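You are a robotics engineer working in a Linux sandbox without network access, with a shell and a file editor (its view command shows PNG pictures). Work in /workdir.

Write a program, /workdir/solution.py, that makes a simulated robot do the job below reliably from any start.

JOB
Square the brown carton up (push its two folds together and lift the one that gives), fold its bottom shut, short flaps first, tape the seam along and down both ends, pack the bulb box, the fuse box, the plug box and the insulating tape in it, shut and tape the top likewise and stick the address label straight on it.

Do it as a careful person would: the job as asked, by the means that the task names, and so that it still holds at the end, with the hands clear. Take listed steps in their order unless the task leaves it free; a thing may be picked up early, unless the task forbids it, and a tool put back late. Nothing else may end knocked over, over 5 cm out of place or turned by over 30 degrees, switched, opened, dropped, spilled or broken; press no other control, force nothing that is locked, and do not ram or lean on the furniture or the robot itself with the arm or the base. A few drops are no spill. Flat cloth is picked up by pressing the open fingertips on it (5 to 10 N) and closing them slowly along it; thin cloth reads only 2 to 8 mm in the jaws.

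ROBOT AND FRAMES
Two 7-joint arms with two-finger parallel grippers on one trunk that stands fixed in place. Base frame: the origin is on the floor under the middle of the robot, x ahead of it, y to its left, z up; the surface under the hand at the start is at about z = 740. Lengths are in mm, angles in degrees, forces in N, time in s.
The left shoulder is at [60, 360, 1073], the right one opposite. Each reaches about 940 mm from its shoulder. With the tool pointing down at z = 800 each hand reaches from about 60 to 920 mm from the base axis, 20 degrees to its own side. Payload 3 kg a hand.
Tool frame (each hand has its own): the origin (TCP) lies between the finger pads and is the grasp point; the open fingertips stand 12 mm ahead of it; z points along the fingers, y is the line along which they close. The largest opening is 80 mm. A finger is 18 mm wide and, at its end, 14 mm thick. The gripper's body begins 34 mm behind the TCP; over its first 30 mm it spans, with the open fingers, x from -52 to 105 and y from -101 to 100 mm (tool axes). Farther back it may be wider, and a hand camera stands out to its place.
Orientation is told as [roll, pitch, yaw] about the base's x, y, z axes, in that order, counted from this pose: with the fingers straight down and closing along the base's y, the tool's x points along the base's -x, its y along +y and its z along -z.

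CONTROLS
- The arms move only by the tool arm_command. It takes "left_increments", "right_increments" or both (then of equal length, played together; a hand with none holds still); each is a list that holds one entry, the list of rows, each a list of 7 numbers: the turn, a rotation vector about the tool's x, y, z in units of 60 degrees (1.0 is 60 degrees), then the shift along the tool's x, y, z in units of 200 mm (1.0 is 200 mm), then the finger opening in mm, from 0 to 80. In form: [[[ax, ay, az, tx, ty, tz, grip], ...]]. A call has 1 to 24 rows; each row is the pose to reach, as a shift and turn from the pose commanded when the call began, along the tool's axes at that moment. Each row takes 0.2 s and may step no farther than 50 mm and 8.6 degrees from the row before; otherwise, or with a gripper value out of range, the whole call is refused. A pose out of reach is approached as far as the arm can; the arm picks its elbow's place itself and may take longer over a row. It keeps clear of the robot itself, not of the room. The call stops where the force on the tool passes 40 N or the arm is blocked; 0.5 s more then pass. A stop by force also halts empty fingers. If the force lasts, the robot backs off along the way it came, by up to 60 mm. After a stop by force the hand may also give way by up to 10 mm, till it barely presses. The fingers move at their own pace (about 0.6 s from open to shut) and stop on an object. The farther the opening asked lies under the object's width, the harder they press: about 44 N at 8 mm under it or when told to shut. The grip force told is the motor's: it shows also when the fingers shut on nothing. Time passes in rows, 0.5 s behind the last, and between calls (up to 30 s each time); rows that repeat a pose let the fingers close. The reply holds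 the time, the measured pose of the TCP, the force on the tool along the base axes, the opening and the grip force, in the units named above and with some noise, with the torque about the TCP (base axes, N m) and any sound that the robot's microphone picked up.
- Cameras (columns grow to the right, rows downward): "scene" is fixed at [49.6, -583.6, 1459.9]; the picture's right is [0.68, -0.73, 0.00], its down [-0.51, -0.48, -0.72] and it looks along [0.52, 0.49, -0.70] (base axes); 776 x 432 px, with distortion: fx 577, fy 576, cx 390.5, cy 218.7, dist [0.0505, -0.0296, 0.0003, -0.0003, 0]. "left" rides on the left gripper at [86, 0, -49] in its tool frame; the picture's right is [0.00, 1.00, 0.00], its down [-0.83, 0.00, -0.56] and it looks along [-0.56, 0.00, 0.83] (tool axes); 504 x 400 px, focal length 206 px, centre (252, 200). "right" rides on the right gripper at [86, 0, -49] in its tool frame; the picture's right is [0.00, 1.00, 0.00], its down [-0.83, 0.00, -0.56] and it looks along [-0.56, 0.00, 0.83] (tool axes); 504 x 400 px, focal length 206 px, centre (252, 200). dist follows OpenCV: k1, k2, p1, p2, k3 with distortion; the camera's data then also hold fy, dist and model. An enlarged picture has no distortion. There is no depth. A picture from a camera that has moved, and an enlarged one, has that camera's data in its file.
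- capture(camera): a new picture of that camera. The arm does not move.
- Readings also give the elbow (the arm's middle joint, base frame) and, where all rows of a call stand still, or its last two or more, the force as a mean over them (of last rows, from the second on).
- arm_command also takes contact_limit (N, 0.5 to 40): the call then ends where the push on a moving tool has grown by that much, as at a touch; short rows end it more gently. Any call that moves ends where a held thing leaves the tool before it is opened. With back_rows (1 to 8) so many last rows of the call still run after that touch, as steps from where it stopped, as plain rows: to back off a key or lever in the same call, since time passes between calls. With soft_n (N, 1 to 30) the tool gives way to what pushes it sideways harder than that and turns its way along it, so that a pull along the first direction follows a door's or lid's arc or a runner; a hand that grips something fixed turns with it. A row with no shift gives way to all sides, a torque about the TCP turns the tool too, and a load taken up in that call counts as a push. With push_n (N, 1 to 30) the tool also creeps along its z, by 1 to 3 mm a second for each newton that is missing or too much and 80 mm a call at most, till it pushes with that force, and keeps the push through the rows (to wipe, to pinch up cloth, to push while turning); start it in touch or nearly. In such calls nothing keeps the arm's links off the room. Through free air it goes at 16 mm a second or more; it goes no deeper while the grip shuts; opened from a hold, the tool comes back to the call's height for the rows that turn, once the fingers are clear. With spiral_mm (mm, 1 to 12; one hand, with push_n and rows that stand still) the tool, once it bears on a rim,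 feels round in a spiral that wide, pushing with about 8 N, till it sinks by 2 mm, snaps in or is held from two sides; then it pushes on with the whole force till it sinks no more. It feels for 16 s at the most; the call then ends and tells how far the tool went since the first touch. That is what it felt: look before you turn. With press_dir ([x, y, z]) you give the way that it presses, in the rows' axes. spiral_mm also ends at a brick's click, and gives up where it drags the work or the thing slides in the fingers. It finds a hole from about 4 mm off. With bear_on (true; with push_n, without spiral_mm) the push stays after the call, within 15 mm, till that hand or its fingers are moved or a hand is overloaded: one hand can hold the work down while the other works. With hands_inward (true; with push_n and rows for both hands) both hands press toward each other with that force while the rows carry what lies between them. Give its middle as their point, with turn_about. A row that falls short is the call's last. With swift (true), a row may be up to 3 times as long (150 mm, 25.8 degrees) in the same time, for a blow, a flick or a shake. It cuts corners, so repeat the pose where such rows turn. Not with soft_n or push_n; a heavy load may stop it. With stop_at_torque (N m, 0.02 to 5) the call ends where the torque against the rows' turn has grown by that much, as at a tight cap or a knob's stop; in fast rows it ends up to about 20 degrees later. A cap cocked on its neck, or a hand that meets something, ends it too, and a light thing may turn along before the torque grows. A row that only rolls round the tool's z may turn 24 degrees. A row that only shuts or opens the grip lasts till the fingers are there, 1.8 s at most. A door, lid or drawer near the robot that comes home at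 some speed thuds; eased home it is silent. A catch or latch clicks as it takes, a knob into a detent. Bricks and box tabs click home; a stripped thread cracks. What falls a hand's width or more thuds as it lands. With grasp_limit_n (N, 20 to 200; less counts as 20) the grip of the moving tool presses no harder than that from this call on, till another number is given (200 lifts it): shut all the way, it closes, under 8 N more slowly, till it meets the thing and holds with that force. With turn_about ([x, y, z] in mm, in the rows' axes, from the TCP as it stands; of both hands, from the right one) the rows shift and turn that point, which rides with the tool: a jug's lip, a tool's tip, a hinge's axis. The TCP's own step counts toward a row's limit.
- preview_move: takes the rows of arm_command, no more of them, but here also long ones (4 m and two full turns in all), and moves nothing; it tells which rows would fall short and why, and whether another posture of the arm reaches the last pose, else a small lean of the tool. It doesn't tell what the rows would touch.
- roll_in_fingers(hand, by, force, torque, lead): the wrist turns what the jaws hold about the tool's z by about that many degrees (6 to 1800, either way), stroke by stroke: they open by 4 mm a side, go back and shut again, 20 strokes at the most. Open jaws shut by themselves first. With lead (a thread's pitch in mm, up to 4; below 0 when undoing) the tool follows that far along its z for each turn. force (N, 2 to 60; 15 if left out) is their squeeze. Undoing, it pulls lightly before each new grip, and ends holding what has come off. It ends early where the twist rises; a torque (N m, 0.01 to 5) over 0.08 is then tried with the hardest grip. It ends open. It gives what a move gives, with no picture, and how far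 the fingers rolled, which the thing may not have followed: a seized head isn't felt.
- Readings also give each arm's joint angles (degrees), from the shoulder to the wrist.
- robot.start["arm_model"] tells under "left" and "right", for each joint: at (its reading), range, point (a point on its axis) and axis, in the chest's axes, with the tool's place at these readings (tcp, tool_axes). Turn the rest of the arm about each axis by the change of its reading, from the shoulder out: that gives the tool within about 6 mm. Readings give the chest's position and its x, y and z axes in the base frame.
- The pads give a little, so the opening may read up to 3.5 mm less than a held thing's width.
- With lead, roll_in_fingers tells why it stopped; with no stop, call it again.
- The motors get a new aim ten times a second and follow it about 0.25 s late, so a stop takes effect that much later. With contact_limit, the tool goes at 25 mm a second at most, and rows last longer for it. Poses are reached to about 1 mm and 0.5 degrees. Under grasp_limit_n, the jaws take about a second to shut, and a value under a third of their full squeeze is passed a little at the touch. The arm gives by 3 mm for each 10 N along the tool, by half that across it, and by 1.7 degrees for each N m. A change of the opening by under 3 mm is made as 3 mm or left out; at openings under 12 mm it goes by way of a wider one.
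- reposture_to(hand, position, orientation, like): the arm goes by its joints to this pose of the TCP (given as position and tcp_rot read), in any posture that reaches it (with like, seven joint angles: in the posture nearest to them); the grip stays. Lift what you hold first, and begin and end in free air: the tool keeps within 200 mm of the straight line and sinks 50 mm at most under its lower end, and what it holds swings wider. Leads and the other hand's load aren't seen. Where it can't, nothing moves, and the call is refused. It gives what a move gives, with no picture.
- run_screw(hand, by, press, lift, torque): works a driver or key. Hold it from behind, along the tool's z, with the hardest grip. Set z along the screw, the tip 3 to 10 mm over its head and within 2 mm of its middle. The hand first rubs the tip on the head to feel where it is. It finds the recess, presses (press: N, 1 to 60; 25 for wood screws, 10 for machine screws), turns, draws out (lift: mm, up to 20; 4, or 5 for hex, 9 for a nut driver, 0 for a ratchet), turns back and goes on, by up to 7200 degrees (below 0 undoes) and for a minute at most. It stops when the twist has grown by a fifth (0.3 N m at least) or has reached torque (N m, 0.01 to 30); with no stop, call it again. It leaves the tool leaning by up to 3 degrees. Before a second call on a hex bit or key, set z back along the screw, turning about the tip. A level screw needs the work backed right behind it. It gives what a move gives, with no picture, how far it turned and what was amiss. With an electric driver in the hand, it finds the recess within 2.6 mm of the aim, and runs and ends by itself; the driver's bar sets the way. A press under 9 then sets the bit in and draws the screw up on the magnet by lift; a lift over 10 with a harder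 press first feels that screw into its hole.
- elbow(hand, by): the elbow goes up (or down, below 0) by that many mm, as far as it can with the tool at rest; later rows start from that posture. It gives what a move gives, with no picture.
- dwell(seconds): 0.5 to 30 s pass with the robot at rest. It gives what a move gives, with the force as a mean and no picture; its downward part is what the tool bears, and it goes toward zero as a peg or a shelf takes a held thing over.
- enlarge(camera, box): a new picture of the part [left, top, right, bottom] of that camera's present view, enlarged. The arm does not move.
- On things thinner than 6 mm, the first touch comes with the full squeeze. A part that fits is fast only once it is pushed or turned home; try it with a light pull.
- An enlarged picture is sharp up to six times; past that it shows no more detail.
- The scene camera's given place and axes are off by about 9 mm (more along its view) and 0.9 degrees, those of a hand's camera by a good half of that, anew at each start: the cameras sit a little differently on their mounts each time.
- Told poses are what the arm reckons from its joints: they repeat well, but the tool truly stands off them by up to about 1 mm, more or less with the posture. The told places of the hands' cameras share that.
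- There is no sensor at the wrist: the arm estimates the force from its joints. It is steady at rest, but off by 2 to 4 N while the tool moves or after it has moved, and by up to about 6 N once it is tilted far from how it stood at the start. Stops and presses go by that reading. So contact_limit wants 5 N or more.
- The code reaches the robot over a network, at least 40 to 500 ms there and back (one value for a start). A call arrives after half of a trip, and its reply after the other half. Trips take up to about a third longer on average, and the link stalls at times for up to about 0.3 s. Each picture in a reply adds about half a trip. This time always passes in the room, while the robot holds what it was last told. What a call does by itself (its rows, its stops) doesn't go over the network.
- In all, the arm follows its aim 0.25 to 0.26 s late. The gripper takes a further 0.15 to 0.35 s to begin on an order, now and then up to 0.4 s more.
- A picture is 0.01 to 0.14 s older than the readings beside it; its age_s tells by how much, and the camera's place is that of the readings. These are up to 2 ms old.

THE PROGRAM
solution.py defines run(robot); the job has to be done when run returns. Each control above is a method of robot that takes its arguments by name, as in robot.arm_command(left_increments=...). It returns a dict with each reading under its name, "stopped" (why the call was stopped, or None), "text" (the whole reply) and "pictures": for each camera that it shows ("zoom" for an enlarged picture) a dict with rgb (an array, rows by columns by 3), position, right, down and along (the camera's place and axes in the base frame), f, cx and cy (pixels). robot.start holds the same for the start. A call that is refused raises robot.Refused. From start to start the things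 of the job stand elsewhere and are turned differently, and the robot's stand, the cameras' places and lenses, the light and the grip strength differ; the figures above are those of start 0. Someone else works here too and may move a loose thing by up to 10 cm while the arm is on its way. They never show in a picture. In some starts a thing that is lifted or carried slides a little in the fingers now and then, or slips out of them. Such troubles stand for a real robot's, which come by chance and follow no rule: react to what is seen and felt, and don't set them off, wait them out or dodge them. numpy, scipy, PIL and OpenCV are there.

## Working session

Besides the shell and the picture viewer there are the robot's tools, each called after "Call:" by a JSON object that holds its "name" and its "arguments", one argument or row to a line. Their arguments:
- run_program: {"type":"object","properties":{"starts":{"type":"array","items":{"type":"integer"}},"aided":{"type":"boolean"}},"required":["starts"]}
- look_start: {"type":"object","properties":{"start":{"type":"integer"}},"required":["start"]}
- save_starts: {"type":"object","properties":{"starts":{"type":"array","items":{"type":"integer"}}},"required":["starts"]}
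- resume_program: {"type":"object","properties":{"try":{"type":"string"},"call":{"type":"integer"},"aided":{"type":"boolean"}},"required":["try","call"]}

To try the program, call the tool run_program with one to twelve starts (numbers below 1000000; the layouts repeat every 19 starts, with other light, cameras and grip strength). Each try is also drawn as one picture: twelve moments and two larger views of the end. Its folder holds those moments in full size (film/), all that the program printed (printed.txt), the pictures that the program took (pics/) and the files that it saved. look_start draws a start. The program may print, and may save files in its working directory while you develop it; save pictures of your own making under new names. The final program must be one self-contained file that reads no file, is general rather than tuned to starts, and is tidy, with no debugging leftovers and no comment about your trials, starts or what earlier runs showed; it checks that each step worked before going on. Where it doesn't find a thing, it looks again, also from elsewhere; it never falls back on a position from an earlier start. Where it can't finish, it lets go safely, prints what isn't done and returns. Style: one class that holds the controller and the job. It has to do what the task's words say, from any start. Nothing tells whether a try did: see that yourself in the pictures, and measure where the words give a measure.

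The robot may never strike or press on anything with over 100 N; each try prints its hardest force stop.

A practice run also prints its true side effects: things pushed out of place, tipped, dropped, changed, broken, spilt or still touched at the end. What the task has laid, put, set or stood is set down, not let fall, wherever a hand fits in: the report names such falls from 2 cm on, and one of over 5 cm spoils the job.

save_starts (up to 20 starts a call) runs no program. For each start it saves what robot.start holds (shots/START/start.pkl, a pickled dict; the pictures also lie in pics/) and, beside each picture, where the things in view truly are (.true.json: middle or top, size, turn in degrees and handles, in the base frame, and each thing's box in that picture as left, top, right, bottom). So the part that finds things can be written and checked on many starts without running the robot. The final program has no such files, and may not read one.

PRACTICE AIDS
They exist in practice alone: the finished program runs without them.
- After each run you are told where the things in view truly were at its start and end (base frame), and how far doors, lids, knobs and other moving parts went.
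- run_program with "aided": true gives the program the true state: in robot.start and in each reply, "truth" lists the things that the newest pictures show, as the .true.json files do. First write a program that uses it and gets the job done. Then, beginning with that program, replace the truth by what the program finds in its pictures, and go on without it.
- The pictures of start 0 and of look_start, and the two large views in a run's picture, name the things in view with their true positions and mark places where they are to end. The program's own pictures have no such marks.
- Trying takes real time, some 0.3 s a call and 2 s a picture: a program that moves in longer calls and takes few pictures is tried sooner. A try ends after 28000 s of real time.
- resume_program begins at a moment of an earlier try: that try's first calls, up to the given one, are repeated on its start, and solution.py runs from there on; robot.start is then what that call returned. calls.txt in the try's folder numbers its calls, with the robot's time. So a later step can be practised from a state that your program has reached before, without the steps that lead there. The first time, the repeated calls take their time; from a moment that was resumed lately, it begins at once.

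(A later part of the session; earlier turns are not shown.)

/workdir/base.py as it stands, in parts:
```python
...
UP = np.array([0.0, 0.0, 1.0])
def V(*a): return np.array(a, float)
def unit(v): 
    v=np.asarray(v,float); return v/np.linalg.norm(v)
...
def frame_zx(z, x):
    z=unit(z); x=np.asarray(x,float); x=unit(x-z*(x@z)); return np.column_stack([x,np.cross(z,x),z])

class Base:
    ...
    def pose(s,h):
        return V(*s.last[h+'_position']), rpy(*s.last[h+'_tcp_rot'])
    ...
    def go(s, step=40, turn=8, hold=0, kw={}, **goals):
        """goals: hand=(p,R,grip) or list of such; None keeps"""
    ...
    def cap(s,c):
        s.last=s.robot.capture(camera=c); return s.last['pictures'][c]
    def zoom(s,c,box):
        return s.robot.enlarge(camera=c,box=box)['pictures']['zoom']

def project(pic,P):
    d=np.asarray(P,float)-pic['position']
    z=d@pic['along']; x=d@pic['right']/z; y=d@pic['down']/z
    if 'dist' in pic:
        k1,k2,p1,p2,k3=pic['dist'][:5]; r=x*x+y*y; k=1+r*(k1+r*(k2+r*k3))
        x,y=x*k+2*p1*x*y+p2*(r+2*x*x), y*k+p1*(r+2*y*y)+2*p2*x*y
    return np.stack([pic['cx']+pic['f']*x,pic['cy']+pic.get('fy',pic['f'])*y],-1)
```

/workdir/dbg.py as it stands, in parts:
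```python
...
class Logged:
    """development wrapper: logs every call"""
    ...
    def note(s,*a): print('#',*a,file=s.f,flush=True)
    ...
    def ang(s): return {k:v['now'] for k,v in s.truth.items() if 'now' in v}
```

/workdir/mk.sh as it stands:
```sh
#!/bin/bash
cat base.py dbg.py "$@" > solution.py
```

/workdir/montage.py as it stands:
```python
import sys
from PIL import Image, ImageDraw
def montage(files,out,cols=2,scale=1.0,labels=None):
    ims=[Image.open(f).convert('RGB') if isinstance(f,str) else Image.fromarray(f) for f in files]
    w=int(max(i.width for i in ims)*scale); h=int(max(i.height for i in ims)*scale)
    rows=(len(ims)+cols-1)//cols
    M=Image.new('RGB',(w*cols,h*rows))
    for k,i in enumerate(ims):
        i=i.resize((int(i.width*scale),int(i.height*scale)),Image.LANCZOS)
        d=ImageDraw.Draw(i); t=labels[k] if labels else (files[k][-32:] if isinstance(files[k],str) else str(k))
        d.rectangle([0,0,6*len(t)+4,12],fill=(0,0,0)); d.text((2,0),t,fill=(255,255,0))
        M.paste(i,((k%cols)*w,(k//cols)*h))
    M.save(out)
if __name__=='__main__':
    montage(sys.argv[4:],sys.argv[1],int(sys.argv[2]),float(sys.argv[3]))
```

```bash
cd /workdir; cat >> dbg.py <<'E'
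def carton_frame(L):
    t=L.truth['inside']; a=np.radians(t['yaw']); ex=V(np.cos(a),np.sin(a),0); ey=np.cross(UP,ex)
    c=V(*t['top'])+45*ey; c[2]=740
    return c,ex,ey
def peek(s,cam='scene',tag=''):
    s.cap(cam); L=s.robot
    L.note(tag,{k.replace(' flap','').replace(' wall','W'):int(v) for k,v in L.ang().items()}, {k:L.truth.get('brown carton',{}).get(k) for k in ('centre','yaw','tilt')})
E
cat > e2.py <<'E'
def run(robot):
    L=Logged(robot); s=Base(L)
    c,ex,ey=carton_frame(L)
    Rl=frame_zx(-UP,-ex); Rr=frame_zx(-UP,ex)
    pl=c-ex*(110+9+6)+UP*14; pr=c+ex*(260+9+6)+UP*14
    s.go(left=(pl+UP*150,Rl,40),right=(pr+UP*150,Rr,40))
    s.cap('left'); s.cap('right')
    s.go(step=25,left=(pl,),right=(pr,),hold=2)
    s.cap('left'); s.cap('right')
    for d in [3,5,7,8,9]:
        s.go(left=(pl+ex*d,),right=(pr-ex*d,),hold=2)
    peek(s,'right')
    H=c+ex*110+UP*3
    for a in [4,7,10,15,20,30,40,50,60]:
        r=np.radians(a)
        p=H+150*(ex*np.cos(r)+UP*np.sin(r))+ex*(9-3)+UP*6
        s.go(step=8,right=(p,),hold=2)
        if a in (10,30,60): peek(s,'scene')
    peek(s,'right')
E
./mk.sh e2.py
cat > last.sh <<'E'
#!/bin/bash
R=$(ls -d runs/* | tail -1); echo $R; cat $R/log.txt | grep -v ' capture ' | grep -v ' enlarge ' | sed -e 's/ q\[[^]]*\]//g' -e 's/arm_com //' | tail -${1:-40}
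E
chmod +x last.sh
```

```text
(no output)
```

Call:
{"name": "run_program", "arguments": {
  "starts": [18],
  "aided": true
}}

```text
start 18: the program ran to its end; ended at 26 s after 25 calls; force stops 1, the hardest at 44 N; side effects: none; picture: runs/006_start18/film.png
truly, at the start (base frame, mm): brown carton middle [406.0, -115.0, 742.0], turned -95.0 degrees; bulb box middle [368.0, 110.0, 760.0], turned 101.0 degrees; brown carton inside top [362.0, -111.0, 818.0], turned -95.0 degrees; fuse box middle [310.0, 211.0, 752.0], turned -88.0 degrees; plug box middle [416.0, 237.0, 760.0], turned -5.0 degrees; insulating tape middle [454.0, 72.0, 749.0], turned 72.0 degrees; address label middle [573.0, 119.0, 815.0], turned -84.0 degrees; carton leaflet middle [800.0, -195.0, 873.0], turned -85.0 degrees; label feeder middle [599.0, 121.0, 777.0], turned -84.0 degrees; brown carton back top flap middle [483.0, -271.0, 751.0], turned to 0.0 degrees (shut 90.0, open 0.0); brown carton right top flap middle [476.0, -306.0, 744.0], turned to -0.0 degrees (shut 90.0, open 0.0); brown carton front top flap middle [495.0, -122.0, 742.0], turned to 0.0 degrees (shut 90.0, open 0.0); brown carton left top flap middle [494.0, -86.0, 748.0], turned to 0.0 degrees (shut 90.0, open 0.0); box file middle [813.0, 165.0, 890.0], turned -88.0 degrees; brown carton back wall middle [394.0, -264.0, 751.0], turned to 178.0 degrees (shut 90.0, open 0.0); red tape gun middle [464.0, -468.0, 769.0], turned 9.0 degrees
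truly, at the end (base frame, mm): brown carton middle [408.0, -106.0, 742.0], turned -95.0 degrees; bulb box middle [368.0, 110.0, 760.0], turned 101.0 degrees; brown carton inside top [363.0, -103.0, 819.0], turned -95.0 degrees; insulating tape middle [454.0, 72.0, 749.0], turned 72.0 degrees; address label middle [573.0, 119.0, 815.0], turned -84.0 degrees; brown carton left wall middle [411.0, -71.0, 748.0], turned to 2.0 degrees (shut 90.0, open 0.0); brown carton left top flap middle [496.0, -79.0, 748.0], turned to 0.2 degrees (shut 90.0, open 0.0); brown carton left bottom flap middle [326.0, -64.0, 748.0], turned to 0.2 degrees (shut 90.0, open 0.0); brown carton right wall middle [392.0, -291.0, 744.0], turned to 2.0 degrees (shut 90.0, open 0.0); brown carton back wall middle [395.0, -256.0, 751.0], turned to 178.0 degrees (shut 90.0, open 0.0); brown carton front top flap middle [496.0, -114.0, 742.0], turned to 0.1 degrees (shut 90.0, open 0.0); brown carton front bottom flap middle [319.0, -99.0, 742.0], turned to -0.0 degrees (shut 90.0, open 0.0); brown carton right bottom flap middle [307.0, -283.0, 744.0], turned to 0.1 degrees (shut 90.0, open 0.0); brown carton right top flap middle [476.0, -298.0, 744.0], turned to 0.0 degrees (shut 90.0, open 0.0); brown carton back bottom flap middle [306.0, -248.0, 751.0], turned to 0.3 degrees (shut 90.0, open 0.0); brown carton back top flap middle [483.0, -264.0, 751.0], turned to 0.4 degrees (shut 90.0, open 0.0)
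truly, parts that move: brown carton back top flap turns from 90 (shut) to 0 (open) degrees: 0 at the start, 0 to 0.4 on the way, 0.4 at the end; brown carton right top flap turns from 90 (shut) to 0 (open) degrees: -0 at the start, -0 to -0 on the way, 0 at the end; brown carton front top flap turns from 90 (shut) to 0 (open) degrees: 0 at the start, 0 to 0.1 on the way, 0.1 at the end; brown carton left top flap turns from 90 (shut) to 0 (open) degrees: 0 at the start, 0 to 0.2 on the way, 0.2 at the end; brown carton back wall turns from 90 (shut) to 0 (open) degrees: 178 at the start, 178 to 178 on the way, 178 at the end; brown carton left wall turns from 90 (shut) to 0 (open) degrees: 2 at the start, 2 to 2 on the way, 2 at the end; brown carton right wall turns from 90 (shut) to 0 (open) degrees: 2 at the start, 2 to 2 on the way, 2 at the end; brown carton left bottom flap turns from 90 (shut) to 0 (open) degrees: 0 at the start, 0 to 0.2 on the way, 0.2 at the end
```

```bash
cd /workdir; ./last.sh;  R=$(ls -d runs/* | tail -1); python3 montage.py v/a.png 3 0.7 $(ls $R/pics/*.png | tail -9)
```

```text
runs/006_start18
1 t3.0   |l [417.1 9.6 904.4] [-0.1 0.1 -95.3] F[-0.7 -1.0 1.3] T[0.07 -0.02 -0.01] w40.0 g0 |r [383.0 -388.2 904.0] [-0.1 -0.1 85.0] F[1.1 -0.6 0.9] T[-0.09 0.11 -0.14] w40.0 g0
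4 t5.5   |l [417.5 9.5 753.7] [-0.1 0.0 -95.1] F[-0.9 0.1 0.7] T[-0.11 -0.07 -0.08] w40.0 g0 |r [382.8 -388.2 754.4] [-0.5 0.1 85.1] F[2.8 1.4 3.0] T[-0.24 0.01 0.17] w40.0 g0
7 t7.0   |l [417.9 6.6 753.8] [-0.1 0.0 -95.1] F[-2.6 1.2 -0.4] T[-0.24 -0.23 0.05] w40.0 g0 |r [383.3 -385.9 754.7] [-0.4 0.0 85.0] F[2.4 -0.4 2.0] T[-0.08 0.11 -0.04] w40.0 g0
8 t8.2   |l [417.3 4.6 753.9] [-0.1 0.0 -95.1] F[-1.7 0.4 -0.6] T[-0.2 -0.1 0.11] w40.0 g0 |r [382.8 -383.6 753.5] [0.0 0.0 84.9] F[2.7 -0.3 0.3] T[-0.05 0.31 -0.11] w40.0 g0
9 t9.3   |l [417.1 3.3 753.9] [-0.1 0.0 -95.0] F[-0.4 3.5 -0.2] T[-0.18 -0.05 0.14] w40.0 g0 |r [383.2 -382.4 753.6] [-0.1 0.0 85.0] F[1.9 -3.1 0.3] T[-0.06 0.27 -0.06] w40.0 g0
10 t10.5   |l [417.1 3.3 753.9] [-0.1 0.1 -94.9] F[-0.3 6.1 0.7] T[-0.15 -0.1 0.14] w40.0 g0 |r [383.4 -382.3 753.6] [0.0 0.1 85.0] F[1.0 -6.3 0.6] T[-0.1 0.28 -0.01] w40.1 g0
11 t11.7   |l [417.6 3.1 753.8] [-0.2 0.2 -95.0] F[-1.3 9.1 1.5] T[-0.07 -0.07 0.09] w40.0 g0 |r [383.0 -382.2 753.6] [-0.1 0.1 84.9] F[0.5 -9.5 3.2] T[-0.08 0.32 0.02] w40.0 g1
#  {'back top': 0, 'right top': 0, 'front top': 0, 'left top': 0, 'backW': 178, 'leftW': 2, 'rightW': 2, 'left bottom': 0, 'right bottom': 0, 'back bottom': 0} {'centre': [406.0, -115.0, 742.0], 'yaw': -95.0, 'tilt': 0}
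13 t13.1   |r [383.2 -381.8 759.3] [-0.1 0.1 84.9] F[0.6 -7.7 -0.5] T[-0.24 0.19 -0.06] w40.0 g0
14 t14.3   |r [383.6 -381.1 767.0] [-0.1 0.2 84.8] F[-0.3 -11.4 1.0] T[-0.09 0.04 0.06] w40.0 g0
15 t15.5   |r [383.4 -380.2 775.2] [-0.1 0.2 84.8] F[0.4 -11.5 1.0] T[-0.11 0.23 -0.09] w40.0 g0
#  {'back top': 0, 'right top': 0, 'front top': 0, 'left top': 0, 'backW': 178, 'leftW': 2, 'rightW': 2, 'left bottom': 0, 'right bottom': 0, 'back bottom': 0} {'centre': [406.0, -113.0, 748.0], 'yaw': -95.0, 'tilt': 3}
17 t17.0   |r [383.3 -378.1 787.7] [-0.2 0.2 84.8] F[1.5 -15.5 1.0] T[-0.02 0.25 -0.15] w40.0 g0
18 t18.4   |r [384.0 -375.8 799.8] [-0.2 0.2 84.8] F[0.5 -19.0 1.6] T[-0.2 0.2 -0.06] w40.0 g0
19 t20.2   |r [385.3 -367.5 825.5] [0.0 0.3 84.8] F[-0.7 -29.9 4.1] T[-0.08 0.38 0.18] w40.0 g0
#  {'back top': 0, 'right top': 0, 'front top': 0, 'left top': 0, 'backW': 178, 'leftW': 2, 'rightW': 2, 'left bottom': 0, 'right bottom': 0, 'back bottom': 0, 'front bottom': 0} {'centre': [408.0, -106.0, 763.0], 'yaw': -95.0, 'tilt': 11}
21 t21.6  stopped in row 4 (right hand): the force on the tool passed its limit at 44 N (the readings are from after the stop); the commanded pose is now the measured one |r [385.8 -361.6 836.5] [0.1 0.6 84.9] F[0.3 0.4 -0.4] T[-0.07 0.02 0.04] w40.0 g0 >>stops so far: 1, the hardest at 44 N / stopped in row 4 (right hand): the force on the tool passed its limit at 44 N (the readings are from after the stop); the commanded pose is now the measured one
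22 t23.8   |r [388.6 -327.5 864.3] [0.1 0.5 84.7] F[0.8 -0.9 -1.0] T[0.02 0.12 -0.16] w40.0 g0 >>stops so far: 1, the hardest at 44 N
23 t25.5   |r [390.1 -306.2 879.0] [0.1 0.5 84.7] F[1.7 -0.7 -0.4] T[-0.08 0.08 -0.04] w40.0 g0 >>stops so far: 1, the hardest at 44 N
#  {'back top': 0, 'right top': 0, 'front top': 0, 'left top': 0, 'backW': 178, 'leftW': 2, 'rightW': 2, 'left bottom': 0, 'right bottom': 0, 'back bottom': 0, 'front bottom': 0} {'centre': [408.0, -106.0, 742.0], 'yaw': -95.0, 'tilt': 0}
#  {'back top': 0, 'right top': 0, 'front top': 0, 'left top': 0, 'backW': 178, 'leftW': 2, 'rightW': 2, 'left bottom': 0, 'right bottom': 0, 'back bottom': 0, 'front bottom': 0} {'centre': [408.0, -106.0, 742.0], 'yaw': -95.0, 'tilt': 0}
```

View /workdir/v/a.png

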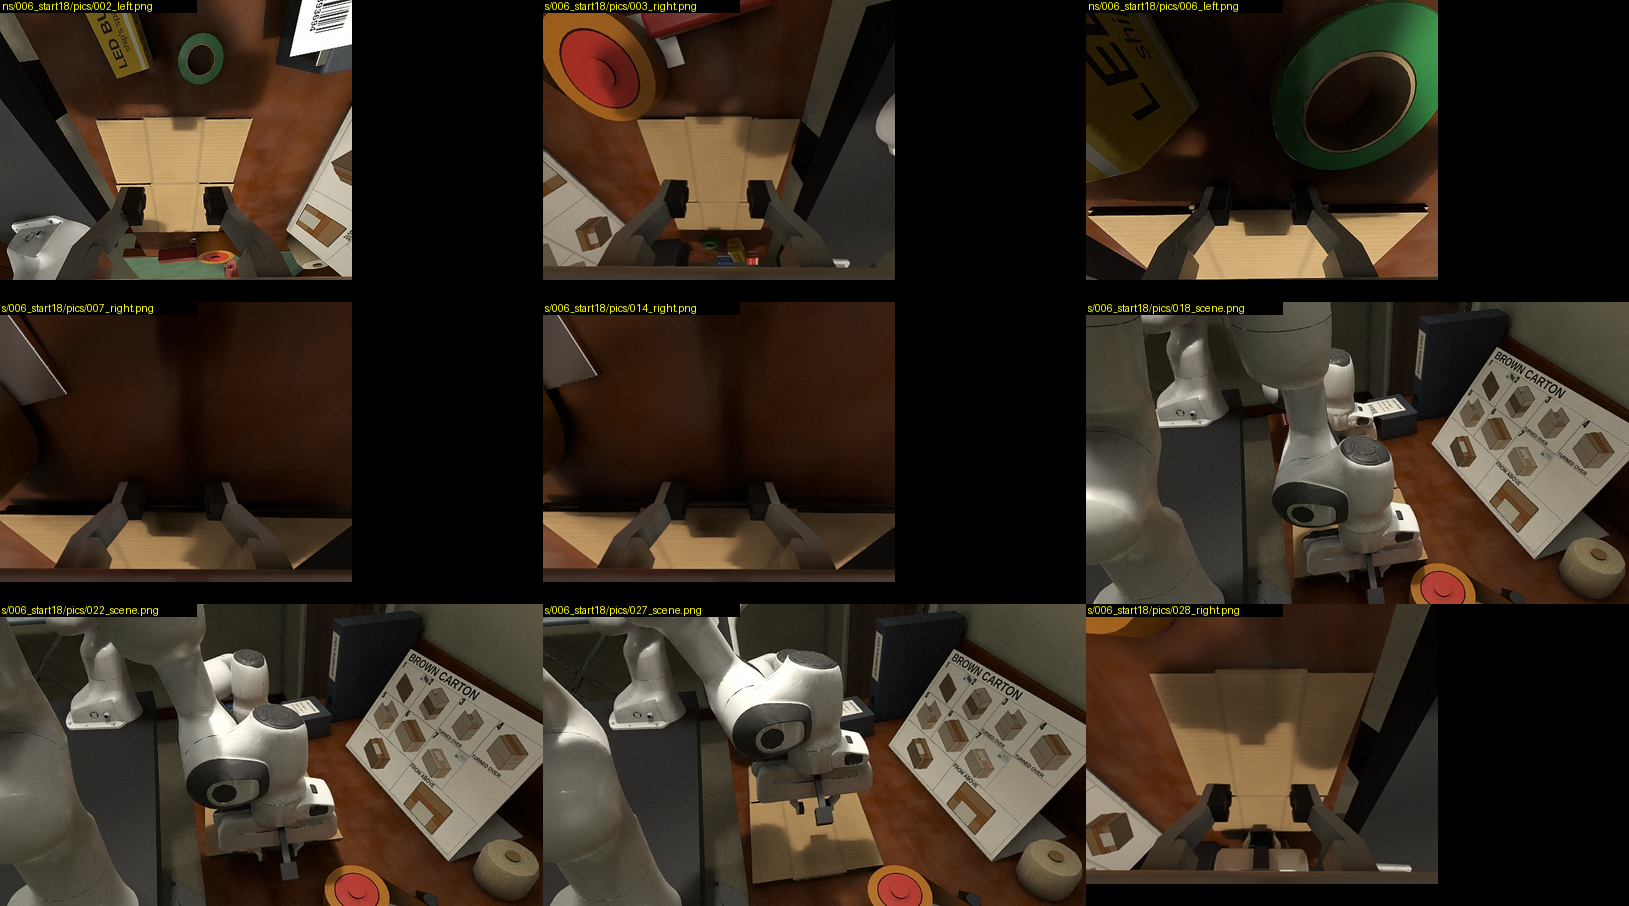

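```bash
cd /workdir; cat >> dbg.py <<'E'
def look(s,h,target,dist,az,el,half=50,safe=900,cap=False):
    a=np.radians(az); e=np.radians(el)
    along=V(np.cos(a)*np.cos(e),np.sin(a)*np.cos(e),-np.sin(e)); right=V(-np.sin(a),np.cos(a),0); down=np.cross(along,right)
    Rc=np.column_stack([right,down,along]); Tc=np.column_stack([[0,1,0],unit([-0.8269,0,-0.5623]),unit([-0.5623,0,0.8269])])
    R=Rc@Tc.T; p=target-dist*along-R@V(86,0,-49)
    q=s.cmd[h][0].copy(); q[2]=max(q[2],safe); q2=p.copy(); q2[2]=max(p[2],safe)
    s.go(**{h:[(q,None),(q2,R),(p,R)]})
    zoom_at(s,h,target,half)
def zoom_at(s,h,target,half):
    if h=='scene': pic=s.robot.start['pictures'].get('scene') or s.cap('scene')
    else:
        p,R=s.pose(h); pic=dict(position=p+R@V(86,0,-49),right=R@V(0,1,0),down=R@V(-.8269,0,-.5623),along=R@V(-.5623,0,.8269),f=206.2,cx=252,cy=200)
    u=project(pic,target); r=half*pic['f']/((target-pic['position'])@pic['along'])
    W,H=pic['cx']*2,pic['cy']*2; k=W/H; r=min(r,H/2-3)
    u=np.clip(u,[r*k+1,r+1],[W-r*k-8,H-r-6])
    return s.zoom(h,[u[0]-r*k,u[1]-r,u[0]+r*k,u[1]+r])
E
cat > e2.py <<'E'
def run(robot):
    L=Logged(robot); s=Base(L)
    c,ex,ey=carton_frame(L)
    look(s,'left',c-ex*110-ey*50+UP*4,140,-85,40,15)
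    look(s,'left',c-ex*110-ey*122+UP*4,150,-20,35,15)
    s.go(left=(s.cmd['left'][0]+UP*100,))
    look(s,'right',c+ex*260-ey*50+UP*4,140,85,40,15)
    look(s,'right',c+ex*260-ey*122+UP*4,150,15,35,15)
    s.go(right=(s.cmd['right'][0]+UP*100,))
    Rl=frame_zx(-UP,-ex); Rr=frame_zx(-UP,ex)
    pl=c-ex*(110+9+6)+UP*13; pr=c+ex*(260+9+6)+UP*13
    s.go(left=(pl+UP*150,Rl,40),right=(pr+UP*150,Rr,40))
    s.go(step=25,left=(pl,),right=(pr,),hold=2)
    for d in [7,10,12,14,15.5,17]:
        s.go(step=2,left=(pl+ex*d,),right=(pr-ex*d,),hold=2)
    peek(s,'right')
    for z in [1,2,3,4,6,8,12]:
        s.go(step=1,right=(pr-ex*17+UP*z,),hold=4)
        if z in (2,4,8,12): peek(s,'scene')
E
./mk.sh e2.py
cat > show.py <<'E'
import sys,glob,numpy as np
from PIL import Image
from montage import montage
# usage: show.py pattern cols scale gamma [slice] [run]
R=sorted(glob.glob('runs/*'))[-1] if len(sys.argv)<7 else glob.glob('runs/%s*'%sys.argv[6])[0]
f=sorted(glob.glob(R+'/'+sys.argv[1]))
if len(sys.argv)>5: f=eval('f[%s]'%sys.argv[5]) if ':' in sys.argv[5] else [f[i] for i in eval('[%s]'%sys.argv[5])]
g=float(sys.argv[4])
montage([(255*(np.array(Image.open(x).convert('RGB'))/255)**g).astype('uint8') for x in f],'v/a.png',int(sys.argv[2]),float(sys.argv[3]),[x.split('/')[-1] for x in f])
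E
```

```text
(no output)
```

Call:
{"name": "run_program", "arguments": {
  "starts": [18],
  "aided": true
}}

```text
start 18: the program ran to its end; ended at 43 s after 30 calls; force stops 0; side effects: parcel left is still touched; picture: runs/007_start18/film.png
truly, at the start (base frame, mm): brown carton middle [406.0, -115.0, 742.0], turned -95.0 degrees; bulb box middle [368.0, 110.0, 760.0], turned 101.0 degrees; brown carton inside top [362.0, -111.0, 818.0], turned -95.0 degrees; fuse box middle [310.0, 211.0, 752.0], turned -88.0 degrees; plug box middle [416.0, 237.0, 760.0], turned -5.0 degrees; insulating tape middle [454.0, 72.0, 749.0], turned 72.0 degrees; address label middle [573.0, 119.0, 815.0], turned -84.0 degrees; carton leaflet middle [800.0, -195.0, 873.0], turned -85.0 degrees; label feeder middle [599.0, 121.0, 777.0], turned -84.0 degrees; brown carton back top flap middle [483.0, -271.0, 751.0], turned to 0.0 degrees (shut 90.0, open 0.0); brown carton right top flap middle [476.0, -306.0, 744.0], turned to -0.0 degrees (shut 90.0, open 0.0); brown carton front top flap middle [495.0, -122.0, 742.0], turned to 0.0 degrees (shut 90.0, open 0.0); brown carton left top flap middle [494.0, -86.0, 748.0], turned to 0.0 degrees (shut 90.0, open 0.0); box file middle [813.0, 165.0, 890.0], turned -88.0 degrees; brown carton back wall middle [394.0, -264.0, 751.0], turned to 178.0 degrees (shut 90.0, open 0.0); red tape gun middle [464.0, -468.0, 769.0], turned 9.0 degrees
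truly, at the end (base frame, mm): brown carton middle [405.0, -125.0, 742.0], turned -95.0 degrees; bulb box middle [368.0, 110.0, 760.0], turned 101.0 degrees; fuse box middle [310.0, 211.0, 752.0], turned -88.0 degrees; plug box middle [416.0, 237.0, 760.0], turned -5.0 degrees; insulating tape middle [454.0, 72.0, 749.0], turned 72.0 degrees; address label middle [573.0, 119.0, 815.0], turned -84.0 degrees; brown carton left wall middle [408.0, -90.0, 748.0], turned to 2.0 degrees (shut 90.0, open 0.0); brown carton back wall middle [391.0, -275.0, 751.0], turned to 178.0 degrees (shut 90.0, open 0.0); brown carton right wall middle [388.0, -310.0, 744.0], turned to 2.0 degrees (shut 90.0, open 0.0); brown carton left top flap middle [492.0, -98.0, 748.0], turned to 0.0 degrees (shut 90.0, open 0.0); brown carton left bottom flap middle [323.0, -83.0, 748.0], turned to 0.0 degrees (shut 90.0, open 0.0); brown carton back top flap middle [480.0, -282.0, 751.0], turned to 0.0 degrees (shut 90.0, open 0.0); brown carton back bottom flap middle [303.0, -267.0, 751.0], turned to 0.0 degrees (shut 90.0, open 0.0); brown carton right top flap middle [473.0, -317.0, 744.0], turned to -0.0 degrees (shut 90.0, open 0.0); brown carton right bottom flap middle [304.0, -302.0, 744.0], turned to -0.0 degrees (shut 90.0, open 0.0); brown carton front top flap middle [493.0, -133.0, 742.0], turned to 0.0 degrees (shut 90.0, open 0.0)
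truly, parts that move: brown carton back top flap turns from 90 (shut) to 0 (open) degrees: 0 at the start, 0 to 0 on the way, 0 at the end; brown carton right top flap turns from 90 (shut) to 0 (open) degrees: -0 at the start, -0 to -0 on the way, -0 at the end; brown carton front top flap turns from 90 (shut) to 0 (open) degrees: 0 at the start, 0 to 0 on the way, 0 at the end; brown carton left top flap turns from 90 (shut) to 0 (open) degrees: 0 at the start, 0 to 0 on the way, 0 at the end; brown carton back wall turns from 90 (shut) to 0 (open) degrees: 178 at the start, 178 to 178 on the way, 178 at the end; brown carton left bottom flap turns from 90 (shut) to 0 (open) degrees: 0 at the start, 0 to 0 on the way, 0 at the end; brown carton left wall turns from 90 (shut) to 0 (open) degrees: 2 at the start, 2 to 2 on the way, 2 at the end; brown carton front bottom flap turns from 90 (shut) to 0 (open) degrees: 0 at the start, 0 to 0 on the way, -0 at the end
```

```bash
cd /workdir; ./last.sh 18 | sed -e 's/ T\[[^]]*\]//g' -e "s/'[a-z]* \(top\|bottom\)': -\?0,\? \?//g"; python3 show.py 'pics/*zoom.png' 2 1 0.6
```

```text
runs/007_start18
13 t23.4   |l [417.3 2.8 753.1] [0.0 -0.2 -95.1] F[-2.4 -0.3 0.4] w40.0 g0 |r [401.4 -263.6 828.3] [4.2 1.8 146.0] F[1.3 -0.4 -0.5] w40.0 g0
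14 t24.8   |l [416.4 -0.6 753.2] [0.0 -0.2 -95.1] F[-1.3 -1.1 -0.5] w40.0 g0 |r [399.0 -261.9 828.2] [4.2 1.8 146.0] F[1.6 -0.3 0.1] w40.0 g0
15 t26.1   |l [417.0 -2.1 753.3] [0.0 -0.2 -95.1] F[-1.5 -0.5 0.3] w40.0 g0 |r [397.2 -260.3 827.5] [4.2 1.8 146.0] F[1.2 -0.3 0.5] w40.0 g0
16 t27.3   |l [416.5 -3.9 753.4] [0.0 -0.2 -95.1] F[-0.9 0.5 0.9] w40.0 g0 |r [395.5 -258.8 827.2] [4.2 1.8 146.0] F[1.0 -0.1 0.2] w40.0 g0
17 t28.5   |l [416.1 -5.9 753.4] [0.0 -0.2 -95.1] F[-1.6 0.9 0.7] w40.0 g0 |r [393.8 -258.4 827.5] [4.2 1.8 146.0] F[1.4 -0.4 0.7] w40.0 g0
18 t29.7   |l [415.8 -7.0 753.2] [0.0 -0.2 -95.1] F[-1.4 -0.1 0.8] w40.0 g0 |r [392.9 -258.0 827.3] [4.2 1.8 146.0] F[1.4 -0.5 0.7] w40.0 g0
#  {'backW': 178, 'leftW': 2, 'rightW': 2} {'centre': [405.0, -125.0, 742.0], 'yaw': -95.0, 'tilt': 0}
20 t31.5   |r [393.3 -257.1 828.4] [4.2 1.8 146.0] F[1.2 -0.5 0.6] w40.0 g0
21 t33.0   |r [393.3 -257.0 829.5] [4.2 1.8 146.0] F[1.0 -0.5 0.3] w40.0 g0
#  {'backW': 178, 'leftW': 2, 'rightW': 2} {'centre': [405.0, -125.0, 742.0], 'yaw': -95.0, 'tilt': 0}
23 t34.8   |r [393.3 -257.0 830.5] [4.2 1.8 146.0] F[1.1 -0.4 0.2] w40.0 g0
24 t36.4   |r [393.2 -257.2 831.4] [4.2 1.8 146.0] F[1.4 -0.4 0.3] w40.0 g0
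#  {'backW': 178, 'leftW': 2, 'rightW': 2} {'centre': [405.0, -125.0, 742.0], 'yaw': -95.0, 'tilt': 0}
26 t38.3   |r [393.1 -257.4 833.4] [4.2 1.8 146.0] F[1.6 -0.6 0.0] w40.0 g0
27 t40.1   |r [392.7 -257.0 835.9] [4.2 1.8 146.0] F[1.3 -0.9 0.2] w40.0 g0
#  {'backW': 178, 'leftW': 2, 'rightW': 2} {'centre': [405.0, -125.0, 742.0], 'yaw': -95.0, 'tilt': 0}
29 t42.5   |r [393.0 -256.6 839.3] [4.2 1.8 146.0] F[1.5 -1.1 -0.3] w40.0 g0
#  {'backW': 178, 'leftW': 2, 'rightW': 2} {'centre': [405.0, -125.0, 742.0], 'yaw': -95.0, 'tilt': 0}
```

View /workdir/v/a.png

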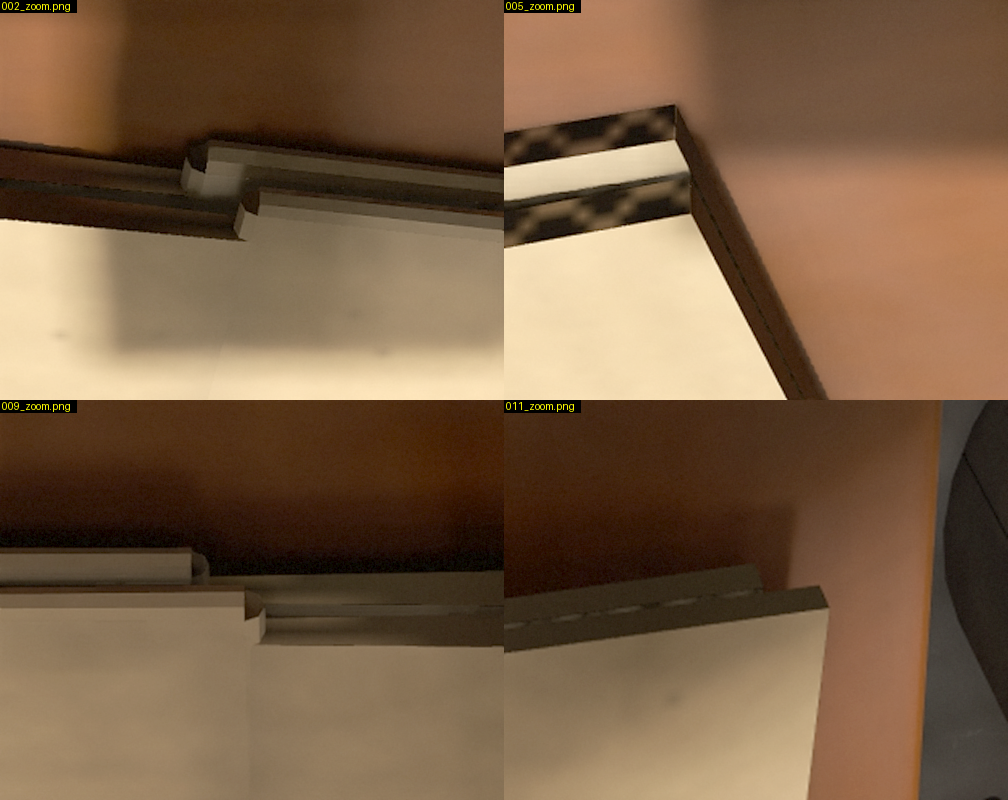

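```bash
cd /workdir; cat > e2.py <<'E'
def run(robot):
    L=Logged(robot); s=Base(L)
    c,ex,ey=carton_frame(L)
    Rl=frame_zx(-UP,-ex); Rr=frame_zx(-UP,ex)
    pl=c-ex*(110+9+6)+UP*13; pr=c+ex*(260+9+6)+UP*13
    s.go(left=(pl+UP*150,Rl,40),right=(pr+UP*150,Rr,40))
    s.go(step=25,left=(pl,),right=(pr,),hold=2)
    for d in [7,10,12,14,15.5,17]:
        s.go(step=2,left=(pl+ex*d,),right=(pr-ex*d,),hold=2)
    peek(s,'right')
    for z in [1,2,3,4,6,8,12]:
        s.go(step=1,right=(pr-ex*17+UP*z,),hold=4)
        if z in (2,4,8,12): peek(s,'scene')
    s.go(step=2,left=(pl+ex*5,),right=(pr-ex*5+UP*5,))
    s.go(left=(pl+UP*100,),right=(pr+UP*100,))
E
./mk.sh e2.py
```

```text
(no output)
```

Call:
{"name": "run_program", "arguments": {
  "starts": [18],
  "aided": true
}}

```text
start 18: the program ran to its end; ended at 29 s after 22 calls; force stops 0; side effects: none; picture: runs/008_start18/film.png
truly, at the start (base frame, mm): brown carton middle [406.0, -115.0, 742.0], turned -95.0 degrees; bulb box middle [368.0, 110.0, 760.0], turned 101.0 degrees; brown carton inside top [362.0, -111.0, 818.0], turned -95.0 degrees; fuse box middle [310.0, 211.0, 752.0], turned -88.0 degrees; plug box middle [416.0, 237.0, 760.0], turned -5.0 degrees; insulating tape middle [454.0, 72.0, 749.0], turned 72.0 degrees; address label middle [573.0, 119.0, 815.0], turned -84.0 degrees; carton leaflet middle [800.0, -195.0, 873.0], turned -85.0 degrees; label feeder middle [599.0, 121.0, 777.0], turned -84.0 degrees; brown carton back top flap middle [483.0, -271.0, 751.0], turned to 0.0 degrees (shut 90.0, open 0.0); brown carton right top flap middle [476.0, -306.0, 744.0], turned to -0.0 degrees (shut 90.0, open 0.0); brown carton front top flap middle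 [495.0, -122.0, 742.0], turned to 0.0 degrees (shut 90.0, open 0.0); brown carton left top flap middle [494.0, -86.0, 748.0], turned to 0.0 degrees (shut 90.0, open 0.0); box file middle [813.0, 165.0, 890.0], turned -88.0 degrees; brown carton back wall middle [394.0, -264.0, 751.0], turned to 178.0 degrees (shut 90.0, open 0.0); red tape gun middle [464.0, -468.0, 769.0], turned 9.0 degrees
truly, at the end (base frame, mm): brown carton middle [406.0, -115.0, 742.0], turned -95.0 degrees; bulb box middle [368.0, 110.0, 760.0], turned 101.0 degrees; plug box middle [416.0, 237.0, 760.0], turned -5.0 degrees; insulating tape middle [509.0, 123.0, 749.0], turned 72.0 degrees; address label middle [573.0, 119.0, 815.0], turned -84.0 degrees; brown carton left wall middle [409.0, -80.0, 748.0], turned to 2.0 degrees (shut 90.0, open 0.0); brown carton right wall middle [390.0, -300.0, 744.0], turned to 2.0 degrees (shut 90.0, open 0.0); red tape gun middle [466.0, -479.0, 769.0], turned 7.0 degrees; brown carton back wall middle [393.0, -265.0, 751.0], turned to 178.0 degrees (shut 90.0, open 0.0); brown carton left top flap middle [494.0, -88.0, 748.0], turned to 0.0 degrees (shut 90.0, open 0.0); brown carton left bottom flap middle [325.0, -73.0, 748.0], turned to 0.0 degrees (shut 90.0, open 0.0); brown carton right top flap middle [474.0, -307.0, 744.0], turned to -0.0 degrees (shut 90.0, open 0.0); brown carton right bottom flap middle [305.0, -292.0, 744.0], turned to -0.0 degrees (shut 90.0, open 0.0); brown carton back top flap middle [481.0, -272.0, 751.0], turned to 0.0 degrees (shut 90.0, open 0.0); brown carton back bottom flap middle [304.0, -257.0, 751.0], turned to 0.0 degrees (shut 90.0, open 0.0); brown carton front top flap middle [495.0, -123.0, 742.0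], turned to 0.0 degrees (shut 90.0, open 0.0)
truly, parts that move: brown carton back top flap turns from 90 (shut) to 0 (open) degrees: 0 at the start, 0 to 0 on the way, 0 at the end; brown carton right top flap turns from 90 (shut) to 0 (open) degrees: -0 at the start, -0 to -0 on the way, -0 at the end; brown carton front top flap turns from 90 (shut) to 0 (open) degrees: 0 at the start, 0 to 0 on the way, 0 at the end; brown carton left top flap turns from 90 (shut) to 0 (open) degrees: 0 at the start, 0 to 0 on the way, 0 at the end; brown carton back wall turns from 90 (shut) to 0 (open) degrees: 178 at the start, 173.2 to 178 on the way, 178 at the end; brown carton left wall turns from 90 (shut) to 0 (open) degrees: 2 at the start, 2 to 6.8 on the way, 2 at the end; brown carton right wall turns from 90 (shut) to 0 (open) degrees: 2 at the start, 2 to 6.8 on the way, 2 at the end; brown carton left bottom flap turns from 90 (shut) to 0 (open) degrees: 0 at the start, 0 to 0 on the way, 0 at the end
```

```bash
cd /workdir; ./last.sh 20 | sed -e "s/'[a-z]* \(top\|bottom\)': -\?0,\? \?//g"
```

```text
runs/008_start18
3 t7.0   |l [416.7 3.4 753.1] [-0.1 0.0 -95.0] F[-1.5 2.8 -0.4] T[-0.1 0.0 0.11] w40.0 g0 |r [383.7 -382.4 752.7] [0.0 0.0 84.9] F[1.0 -3.6 -0.5] T[0.1 0.16 0.03] w40.0 g1
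4 t8.4   |l [417.1 3.3 753.0] [-0.1 0.3 -95.0] F[-0.1 11.9 1.9] T[-0.1 0.15 -0.05] w40.1 g0 |r [382.9 -382.2 752.6] [0.0 0.1 84.7] F[0.3 -12.2 0.1] T[0.01 0.28 0.08] w40.0 g0
5 t9.8   |l [417.6 3.5 752.5] [-0.2 0.5 -95.0] F[-0.1 17.0 1.8] T[0.0 -0.07 -0.04] w40.0 g0 |r [383.0 -381.8 752.7] [-0.1 0.2 84.7] F[-0.7 -17.7 -0.1] T[-0.05 0.07 0.15] w40.0 g0
6 t10.9   |l [418.0 4.3 752.6] [-0.2 0.7 -95.0] F[0.4 22.8 3.1] T[0.02 -0.12 -0.11] w40.0 g0 |r [382.9 -381.1 752.8] [0.0 0.2 84.7] F[-0.8 -23.7 -1.0] T[-0.06 0.28 0.18] w40.0 g0
7 t12.2   |l [418.0 4.6 752.6] [-0.3 0.9 -95.0] F[0.5 26.6 4.1] T[0.09 -0.16 -0.14] w40.0 g0 |r [382.9 -380.7 752.8] [0.0 0.3 84.7] F[-1.6 -28.2 -0.9] T[-0.08 0.04 0.26] w40.0 g0
8 t13.3   |l [417.9 4.7 752.7] [-0.3 1.0 -95.0] F[0.9 30.7 5.2] T[0.11 -0.19 -0.18] w40.0 g0 |r [383.1 -380.5 752.7] [0.0 0.3 84.7] F[-2.0 -32.5 -0.1] T[-0.07 0.28 0.31] w40.0 g0
#  {'backW': 178, 'leftW': 2, 'rightW': 2, } {'centre': [406.0, -113.0, 742.0], 'yaw': -95.0, 'tilt': 0}
10 t15.1   |r [383.2 -380.4 753.5] [0.0 0.3 84.7] F[-1.9 -32.6 -0.6] T[-0.07 0.3 0.31] w40.0 g1
11 t16.7   |r [383.2 -380.2 754.5] [0.0 0.3 84.7] F[-2.1 -32.7 -1.0] T[-0.08 0.24 0.29] w40.0 g0
#  {'backW': 177, 'leftW': 2, 'rightW': 2, } {'centre': [406.0, -113.0, 742.0], 'yaw': -95.0, 'tilt': 0}
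13 t18.4   |r [383.2 -380.3 755.5] [0.0 0.3 84.7] F[-2.3 -30.7 -1.1] T[-0.03 0.22 0.25] w40.0 g1
14 t20.0   |r [383.6 -380.3 756.6] [0.0 0.4 84.7] F[-3.2 -33.0 -0.7] T[-0.04 0.06 0.32] w40.0 g1
#  {'backW': 176, 'leftW': 3, 'rightW': 3, } {'centre': [406.0, -113.0, 742.0], 'yaw': -95.0, 'tilt': 0}
16 t21.9   |r [383.6 -380.3 758.8] [0.0 0.4 84.6] F[-2.6 -33.0 -0.7] T[-0.04 0.24 0.25] w40.0 g0
17 t23.7   |r [383.5 -380.4 760.8] [0.0 0.4 84.6] F[-2.4 -30.4 -0.6] T[0.01 0.12 0.15] w40.0 g0
#  {'backW': 174, 'leftW': 5, 'rightW': 5, } {'centre': [406.0, -113.0, 742.0], 'yaw': -95.0, 'tilt': 0}
19 t26.1   |r [383.6 -379.8 765.3] [-0.1 0.3 84.6] F[-2.0 -31.2 0.5] T[-0.02 0.1 0.2] w40.0 g0
#  {'backW': 173, 'leftW': 6, 'rightW': 6, } {'centre': [406.0, -113.0, 742.0], 'yaw': -95.0, 'tilt': 0}
21 t28.2   |l [416.8 4.4 753.1] [0.0 0.0 -95.1] F[-1.6 -0.3 0.0] T[-0.07 0.06 -0.02] w40.0 g0 |r [383.4 -384.2 758.0] [-0.1 0.0 84.8] F[1.5 -0.6 0.8] T[0.07 0.18 -0.01] w40.0 g0
22 t29.4   |l [418.1 9.3 853.4] [-0.1 -0.1 -95.1] F[-1.3 -1.5 0.1] T[0.06 0.01 -0.04] w40.0 g0 |r [382.8 -389.2 852.8] [0.0 0.0 84.8] F[0.1 -1.2 -0.4] T[0.16 0.08 -0.09] w40.0 g0
```

```bash
cd /workdir; cat > e2.py <<'E'
def run(robot):
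    L=Logged(robot); s=Base(L)
    c,ex,ey=carton_frame(L)
    Rl=frame_zx(-UP,-ex); Rr=frame_zx(-UP,ex)
    pl=c-ex*(110+9)+UP*13; pr=c+ex*(260+9)+UP*13
    s.go(left=(pl-ex*6+UP*150,Rl,40),right=(pr+ex*6+UP*150,Rr,40))
    s.go(step=25,left=(pl-ex*6,),right=(pr+ex*6,))
    s.go(step=3,left=(pl+ex*11,),right=(pr-ex*11,))
    H=c+ex*110+UP*3
    for a,F in [(4,31),(7,28),(10,22),(15,15),(20,12),(30,9),(40,7),(50,6),(56,6)]:
        r=np.radians(a); d=F/2.75
        p=H+150*(ex*np.cos(r)+UP*np.sin(r))+ex*(9+3.5*np.sin(r)-d)+UP*5
        s.go(step=5,right=(p,),left=(pl+ex*(d-3.5*np.sin(r)),),hold=2)
        if a in (20,56): peek(s,'scene')
    s.go(step=5,left=(pl-ex*25,))
    peek(s,'scene')
    s.go(step=15,left=(pl-ex*25+UP*150,),right=(p+ex*10+UP*60,))
    peek(s,'scene')
    L.dwell(seconds=10)
    peek(s,'scene')
E
./mk.sh e2.py
```

```text
(no output)
```

Call:
{"name": "run_program", "arguments": {
  "starts": [18],
  "aided": true
}}

```text
start 18: the program ran to its end; ended at 38 s after 20 calls; force stops 0; side effects: none; picture: runs/009_start18/film.png
truly, at the start (base frame, mm): brown carton middle [406.0, -115.0, 742.0], turned -95.0 degrees; bulb box middle [368.0, 110.0, 760.0], turned 101.0 degrees; brown carton inside top [362.0, -111.0, 818.0], turned -95.0 degrees; fuse box middle [310.0, 211.0, 752.0], turned -88.0 degrees; plug box middle [416.0, 237.0, 760.0], turned -5.0 degrees; insulating tape middle [454.0, 72.0, 749.0], turned 72.0 degrees; address label middle [573.0, 119.0, 815.0], turned -84.0 degrees; carton leaflet middle [800.0, -195.0, 873.0], turned -85.0 degrees; label feeder middle [599.0, 121.0, 777.0], turned -84.0 degrees; brown carton back top flap middle [483.0, -271.0, 751.0], turned to 0.0 degrees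 (shut 90.0, open 0.0); brown carton right top flap middle [476.0, -306.0, 744.0], turned to -0.0 degrees (shut 90.0, open 0.0); brown carton front top flap middle [495.0, -122.0, 742.0], turned to 0.0 degrees (shut 90.0, open 0.0); brown carton left top flap middle [494.0, -86.0, 748.0], turned to 0.0 degrees (shut 90.0, open 0.0); box file middle [813.0, 165.0, 890.0], turned -88.0 degrees; brown carton back wall middle [394.0, -264.0, 751.0], turned to 178.0 degrees (shut 90.0, open 0.0); red tape gun middle [464.0, -468.0, 769.0], turned 9.0 degrees
truly, at the end (base frame, mm): brown carton middle [409.0, -81.0, 742.0], turned -95.0 degrees; bulb box middle [368.0, 110.0, 760.0], turned 101.0 degrees; brown carton inside top [365.0, -77.0, 818.0], turned -95.0 degrees; fuse box middle [310.0, 211.0, 752.0], turned -88.0 degrees; plug box middle [416.0, 237.0, 760.0], turned -5.0 degrees; insulating tape middle [454.0, 72.0, 749.0], turned 72.0 degrees; address label middle [573.0, 119.0, 815.0], turned -84.0 degrees; brown carton left wall middle [412.0, -43.0, 766.0], turned to 15.7 degrees (shut 90.0, open 0.0); brown carton left bottom flap middle [328.0, -35.0, 766.0], turned to 0.0 degrees (shut 90.0, open 0.0); brown carton left top flap middle [497.0, -50.0, 766.0], turned to 0.0 degrees (shut 90.0, open 0.0); brown carton back wall middle [396.0, -224.0, 786.0], turned to 164.3 degrees (shut 90.0, open 0.0); brown carton right wall middle [392.0, -263.0, 762.0], turned to 15.7 degrees (shut 90.0, open 0.0); brown carton back top flap middle [484.0, -233.0, 786.0], turned to 0.0 degrees (shut 90.0, open 0.0); brown carton right top flap middle [477.0, -270.0, 762.0], turned to -0.1 degrees (shut 90.0, open 0.0); brown carton back bottom flap middle [307.0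, -216.0, 786.0], turned to 0.0 degrees (shut 90.0, open 0.0); brown carton right bottom flap middle [308.0, -255.0, 762.0], turned to -0.1 degrees (shut 90.0, open 0.0)
truly, parts that move: brown carton back top flap turns from 90 (shut) to 0 (open) degrees: 0 at the start, 0 to 0 on the way, 0 at the end; brown carton right top flap turns from 90 (shut) to 0 (open) degrees: -0 at the start, -0.1 to -0 on the way, -0.1 at the end; brown carton front top flap turns from 90 (shut) to 0 (open) degrees: 0 at the start, 0 to 0 on the way, 0 at the end; brown carton left top flap turns from 90 (shut) to 0 (open) degrees: 0 at the start, 0 to 0 on the way, 0 at the end; brown carton back wall turns from 90 (shut) to 0 (open) degrees: 178 at the start, 124.4 to 178 on the way, 164.3 at the end; brown carton left wall turns from 90 (shut) to 0 (open) degrees: 2 at the start, 2 to 55.6 on the way, 15.7 at the end; brown carton right wall turns from 90 (shut) to 0 (open) degrees: 2 at the start, 2 to 55.6 on the way, 15.7 at the end; brown carton left bottom flap turns from 90 (shut) to 0 (open) degrees: 0 at the start, 0 to 0 on the way, 0 at the end
```

```bash
cd /workdir; ./last.sh 18 | sed -e "s/'[a-z]* \(top\|bottom\)': -\?0,\? \?//g" -e 's/ T\[[^]]*\]//g'; python3 show.py 'pics/*scene.png' 2 0.7 0.8 1:5
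```

```text
runs/009_start18
3 t6.6   |l [418.0 4.4 752.6] [-0.1 1.1 -94.8] F[0.9 28.4 6.1] w40.0 g0 |r [382.2 -380.7 753.3] [0.1 0.4 84.8] F[-1.2 -31.9 0.2] w40.1 g1
4 t8.0   |l [418.0 4.8 752.6] [-0.1 1.1 -94.8] F[0.8 29.6 6.2] w40.0 g0 |r [383.0 -380.0 758.3] [0.1 0.5 84.8] F[-1.5 -32.8 -0.7] w40.1 g1
5 t9.3   |l [417.8 4.7 752.6] [-0.2 1.0 -94.8] F[0.6 26.7 4.3] w40.0 g0 |r [383.1 -379.7 766.3] [0.1 0.4 84.8] F[-1.4 -28.1 -0.4] w40.1 g0
6 t10.7   |l [417.9 4.7 752.6] [-0.1 0.8 -94.8] F[-0.1 21.5 3.1] w40.0 g0 |r [382.7 -378.8 773.8] [0.1 0.3 84.8] F[-0.8 -21.1 -0.8] w40.0 g0
7 t12.3   |l [417.6 4.9 752.5] [-0.1 0.6 -94.9] F[0.2 14.4 1.9] w40.0 g0 |r [383.9 -376.5 787.0] [0.0 0.2 84.8] F[-0.3 -16.6 -0.5] w40.0 g0
8 t13.9   |l [417.2 4.6 752.4] [0.0 0.5 -94.9] F[-1.1 11.2 0.3] w40.0 g0 |r [384.1 -373.2 798.9] [0.1 0.1 84.9] F[-1.0 -11.3 -0.1] w40.0 g0
#  {'backW': 159, 'leftW': 20, 'rightW': 20, } {'centre': [407.0, -114.0, 742.0], 'yaw': -95.0, 'tilt': 0}
10 t16.3   |l [417.2 4.1 752.4] [0.0 0.3 -95.0] F[-1.5 4.2 -1.1] w40.0 g0 |r [385.0 -362.2 823.4] [0.1 0.1 84.8] F[0.4 -5.0 0.3] w40.0 g0
11 t18.5   |l [417.1 4.7 752.4] [0.0 0.3 -94.9] F[-2.1 3.1 -0.9] w40.0 g0 |r [386.5 -348.6 844.0] [0.1 0.1 84.9] F[0.0 -4.0 -0.2] w40.0 g0
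12 t20.7   |l [417.1 5.3 753.1] [0.0 0.0 -94.9] F[-1.5 3.7 0.1] w40.0 g0 |r [387.9 -331.7 863.1] [0.1 0.1 84.8] F[0.5 -5.6 -1.3] w40.0 g0
13 t22.5   |l [418.1 7.8 755.2] [0.2 -1.3 -94.9] F[-1.4 12.4 7.1] w40.0 g0 |r [388.3 -320.3 871.9] [0.1 0.1 84.7] F[-0.3 -11.0 -0.6] w40.0 g0
#  {'backW': 124, 'leftW': 55, 'rightW': 55, } {'centre': [407.0, -116.0, 743.0], 'yaw': -95.0, 'tilt': 0}
15 t24.2   |l [418.8 28.5 753.2] [0.1 0.1 -94.9] F[-1.3 -1.8 -0.5] w40.0 g0
#  {'backW': 141, 'leftW': 38, 'rightW': 38, } {'centre': [408.0, -91.0, 753.0], 'yaw': -95.0, 'tilt': 6}
17 t26.9   |l [418.9 28.4 903.5] [0.1 0.1 -94.9] F[-1.6 -0.1 0.4] w40.0 g0 |r [388.1 -328.0 932.6] [0.0 0.0 84.9] F[0.7 -0.2 -0.9] w40.0 g0
#  {'backW': 164, 'leftW': 15, 'rightW': 15, } {'centre': [409.0, -81.0, 742.0], 'yaw': -95.0, 'tilt': 0}
19 dwell t37.7 {'seconds': 10}  |l [418.9 28.3 903.2] [0.1 0.1 -94.9] F[-1.7 -0.1 0.3] w40.0 g0 |r [388.1 -327.9 932.5] [0.0 0.0 84.9] F[0.7 -0.3 -0.8] w40.0 g0
#  {'backW': 164, 'leftW': 15, 'rightW': 15, } {'centre': [409.0, -81.0, 742.0], 'yaw': -95.0, 'tilt': 0}
```

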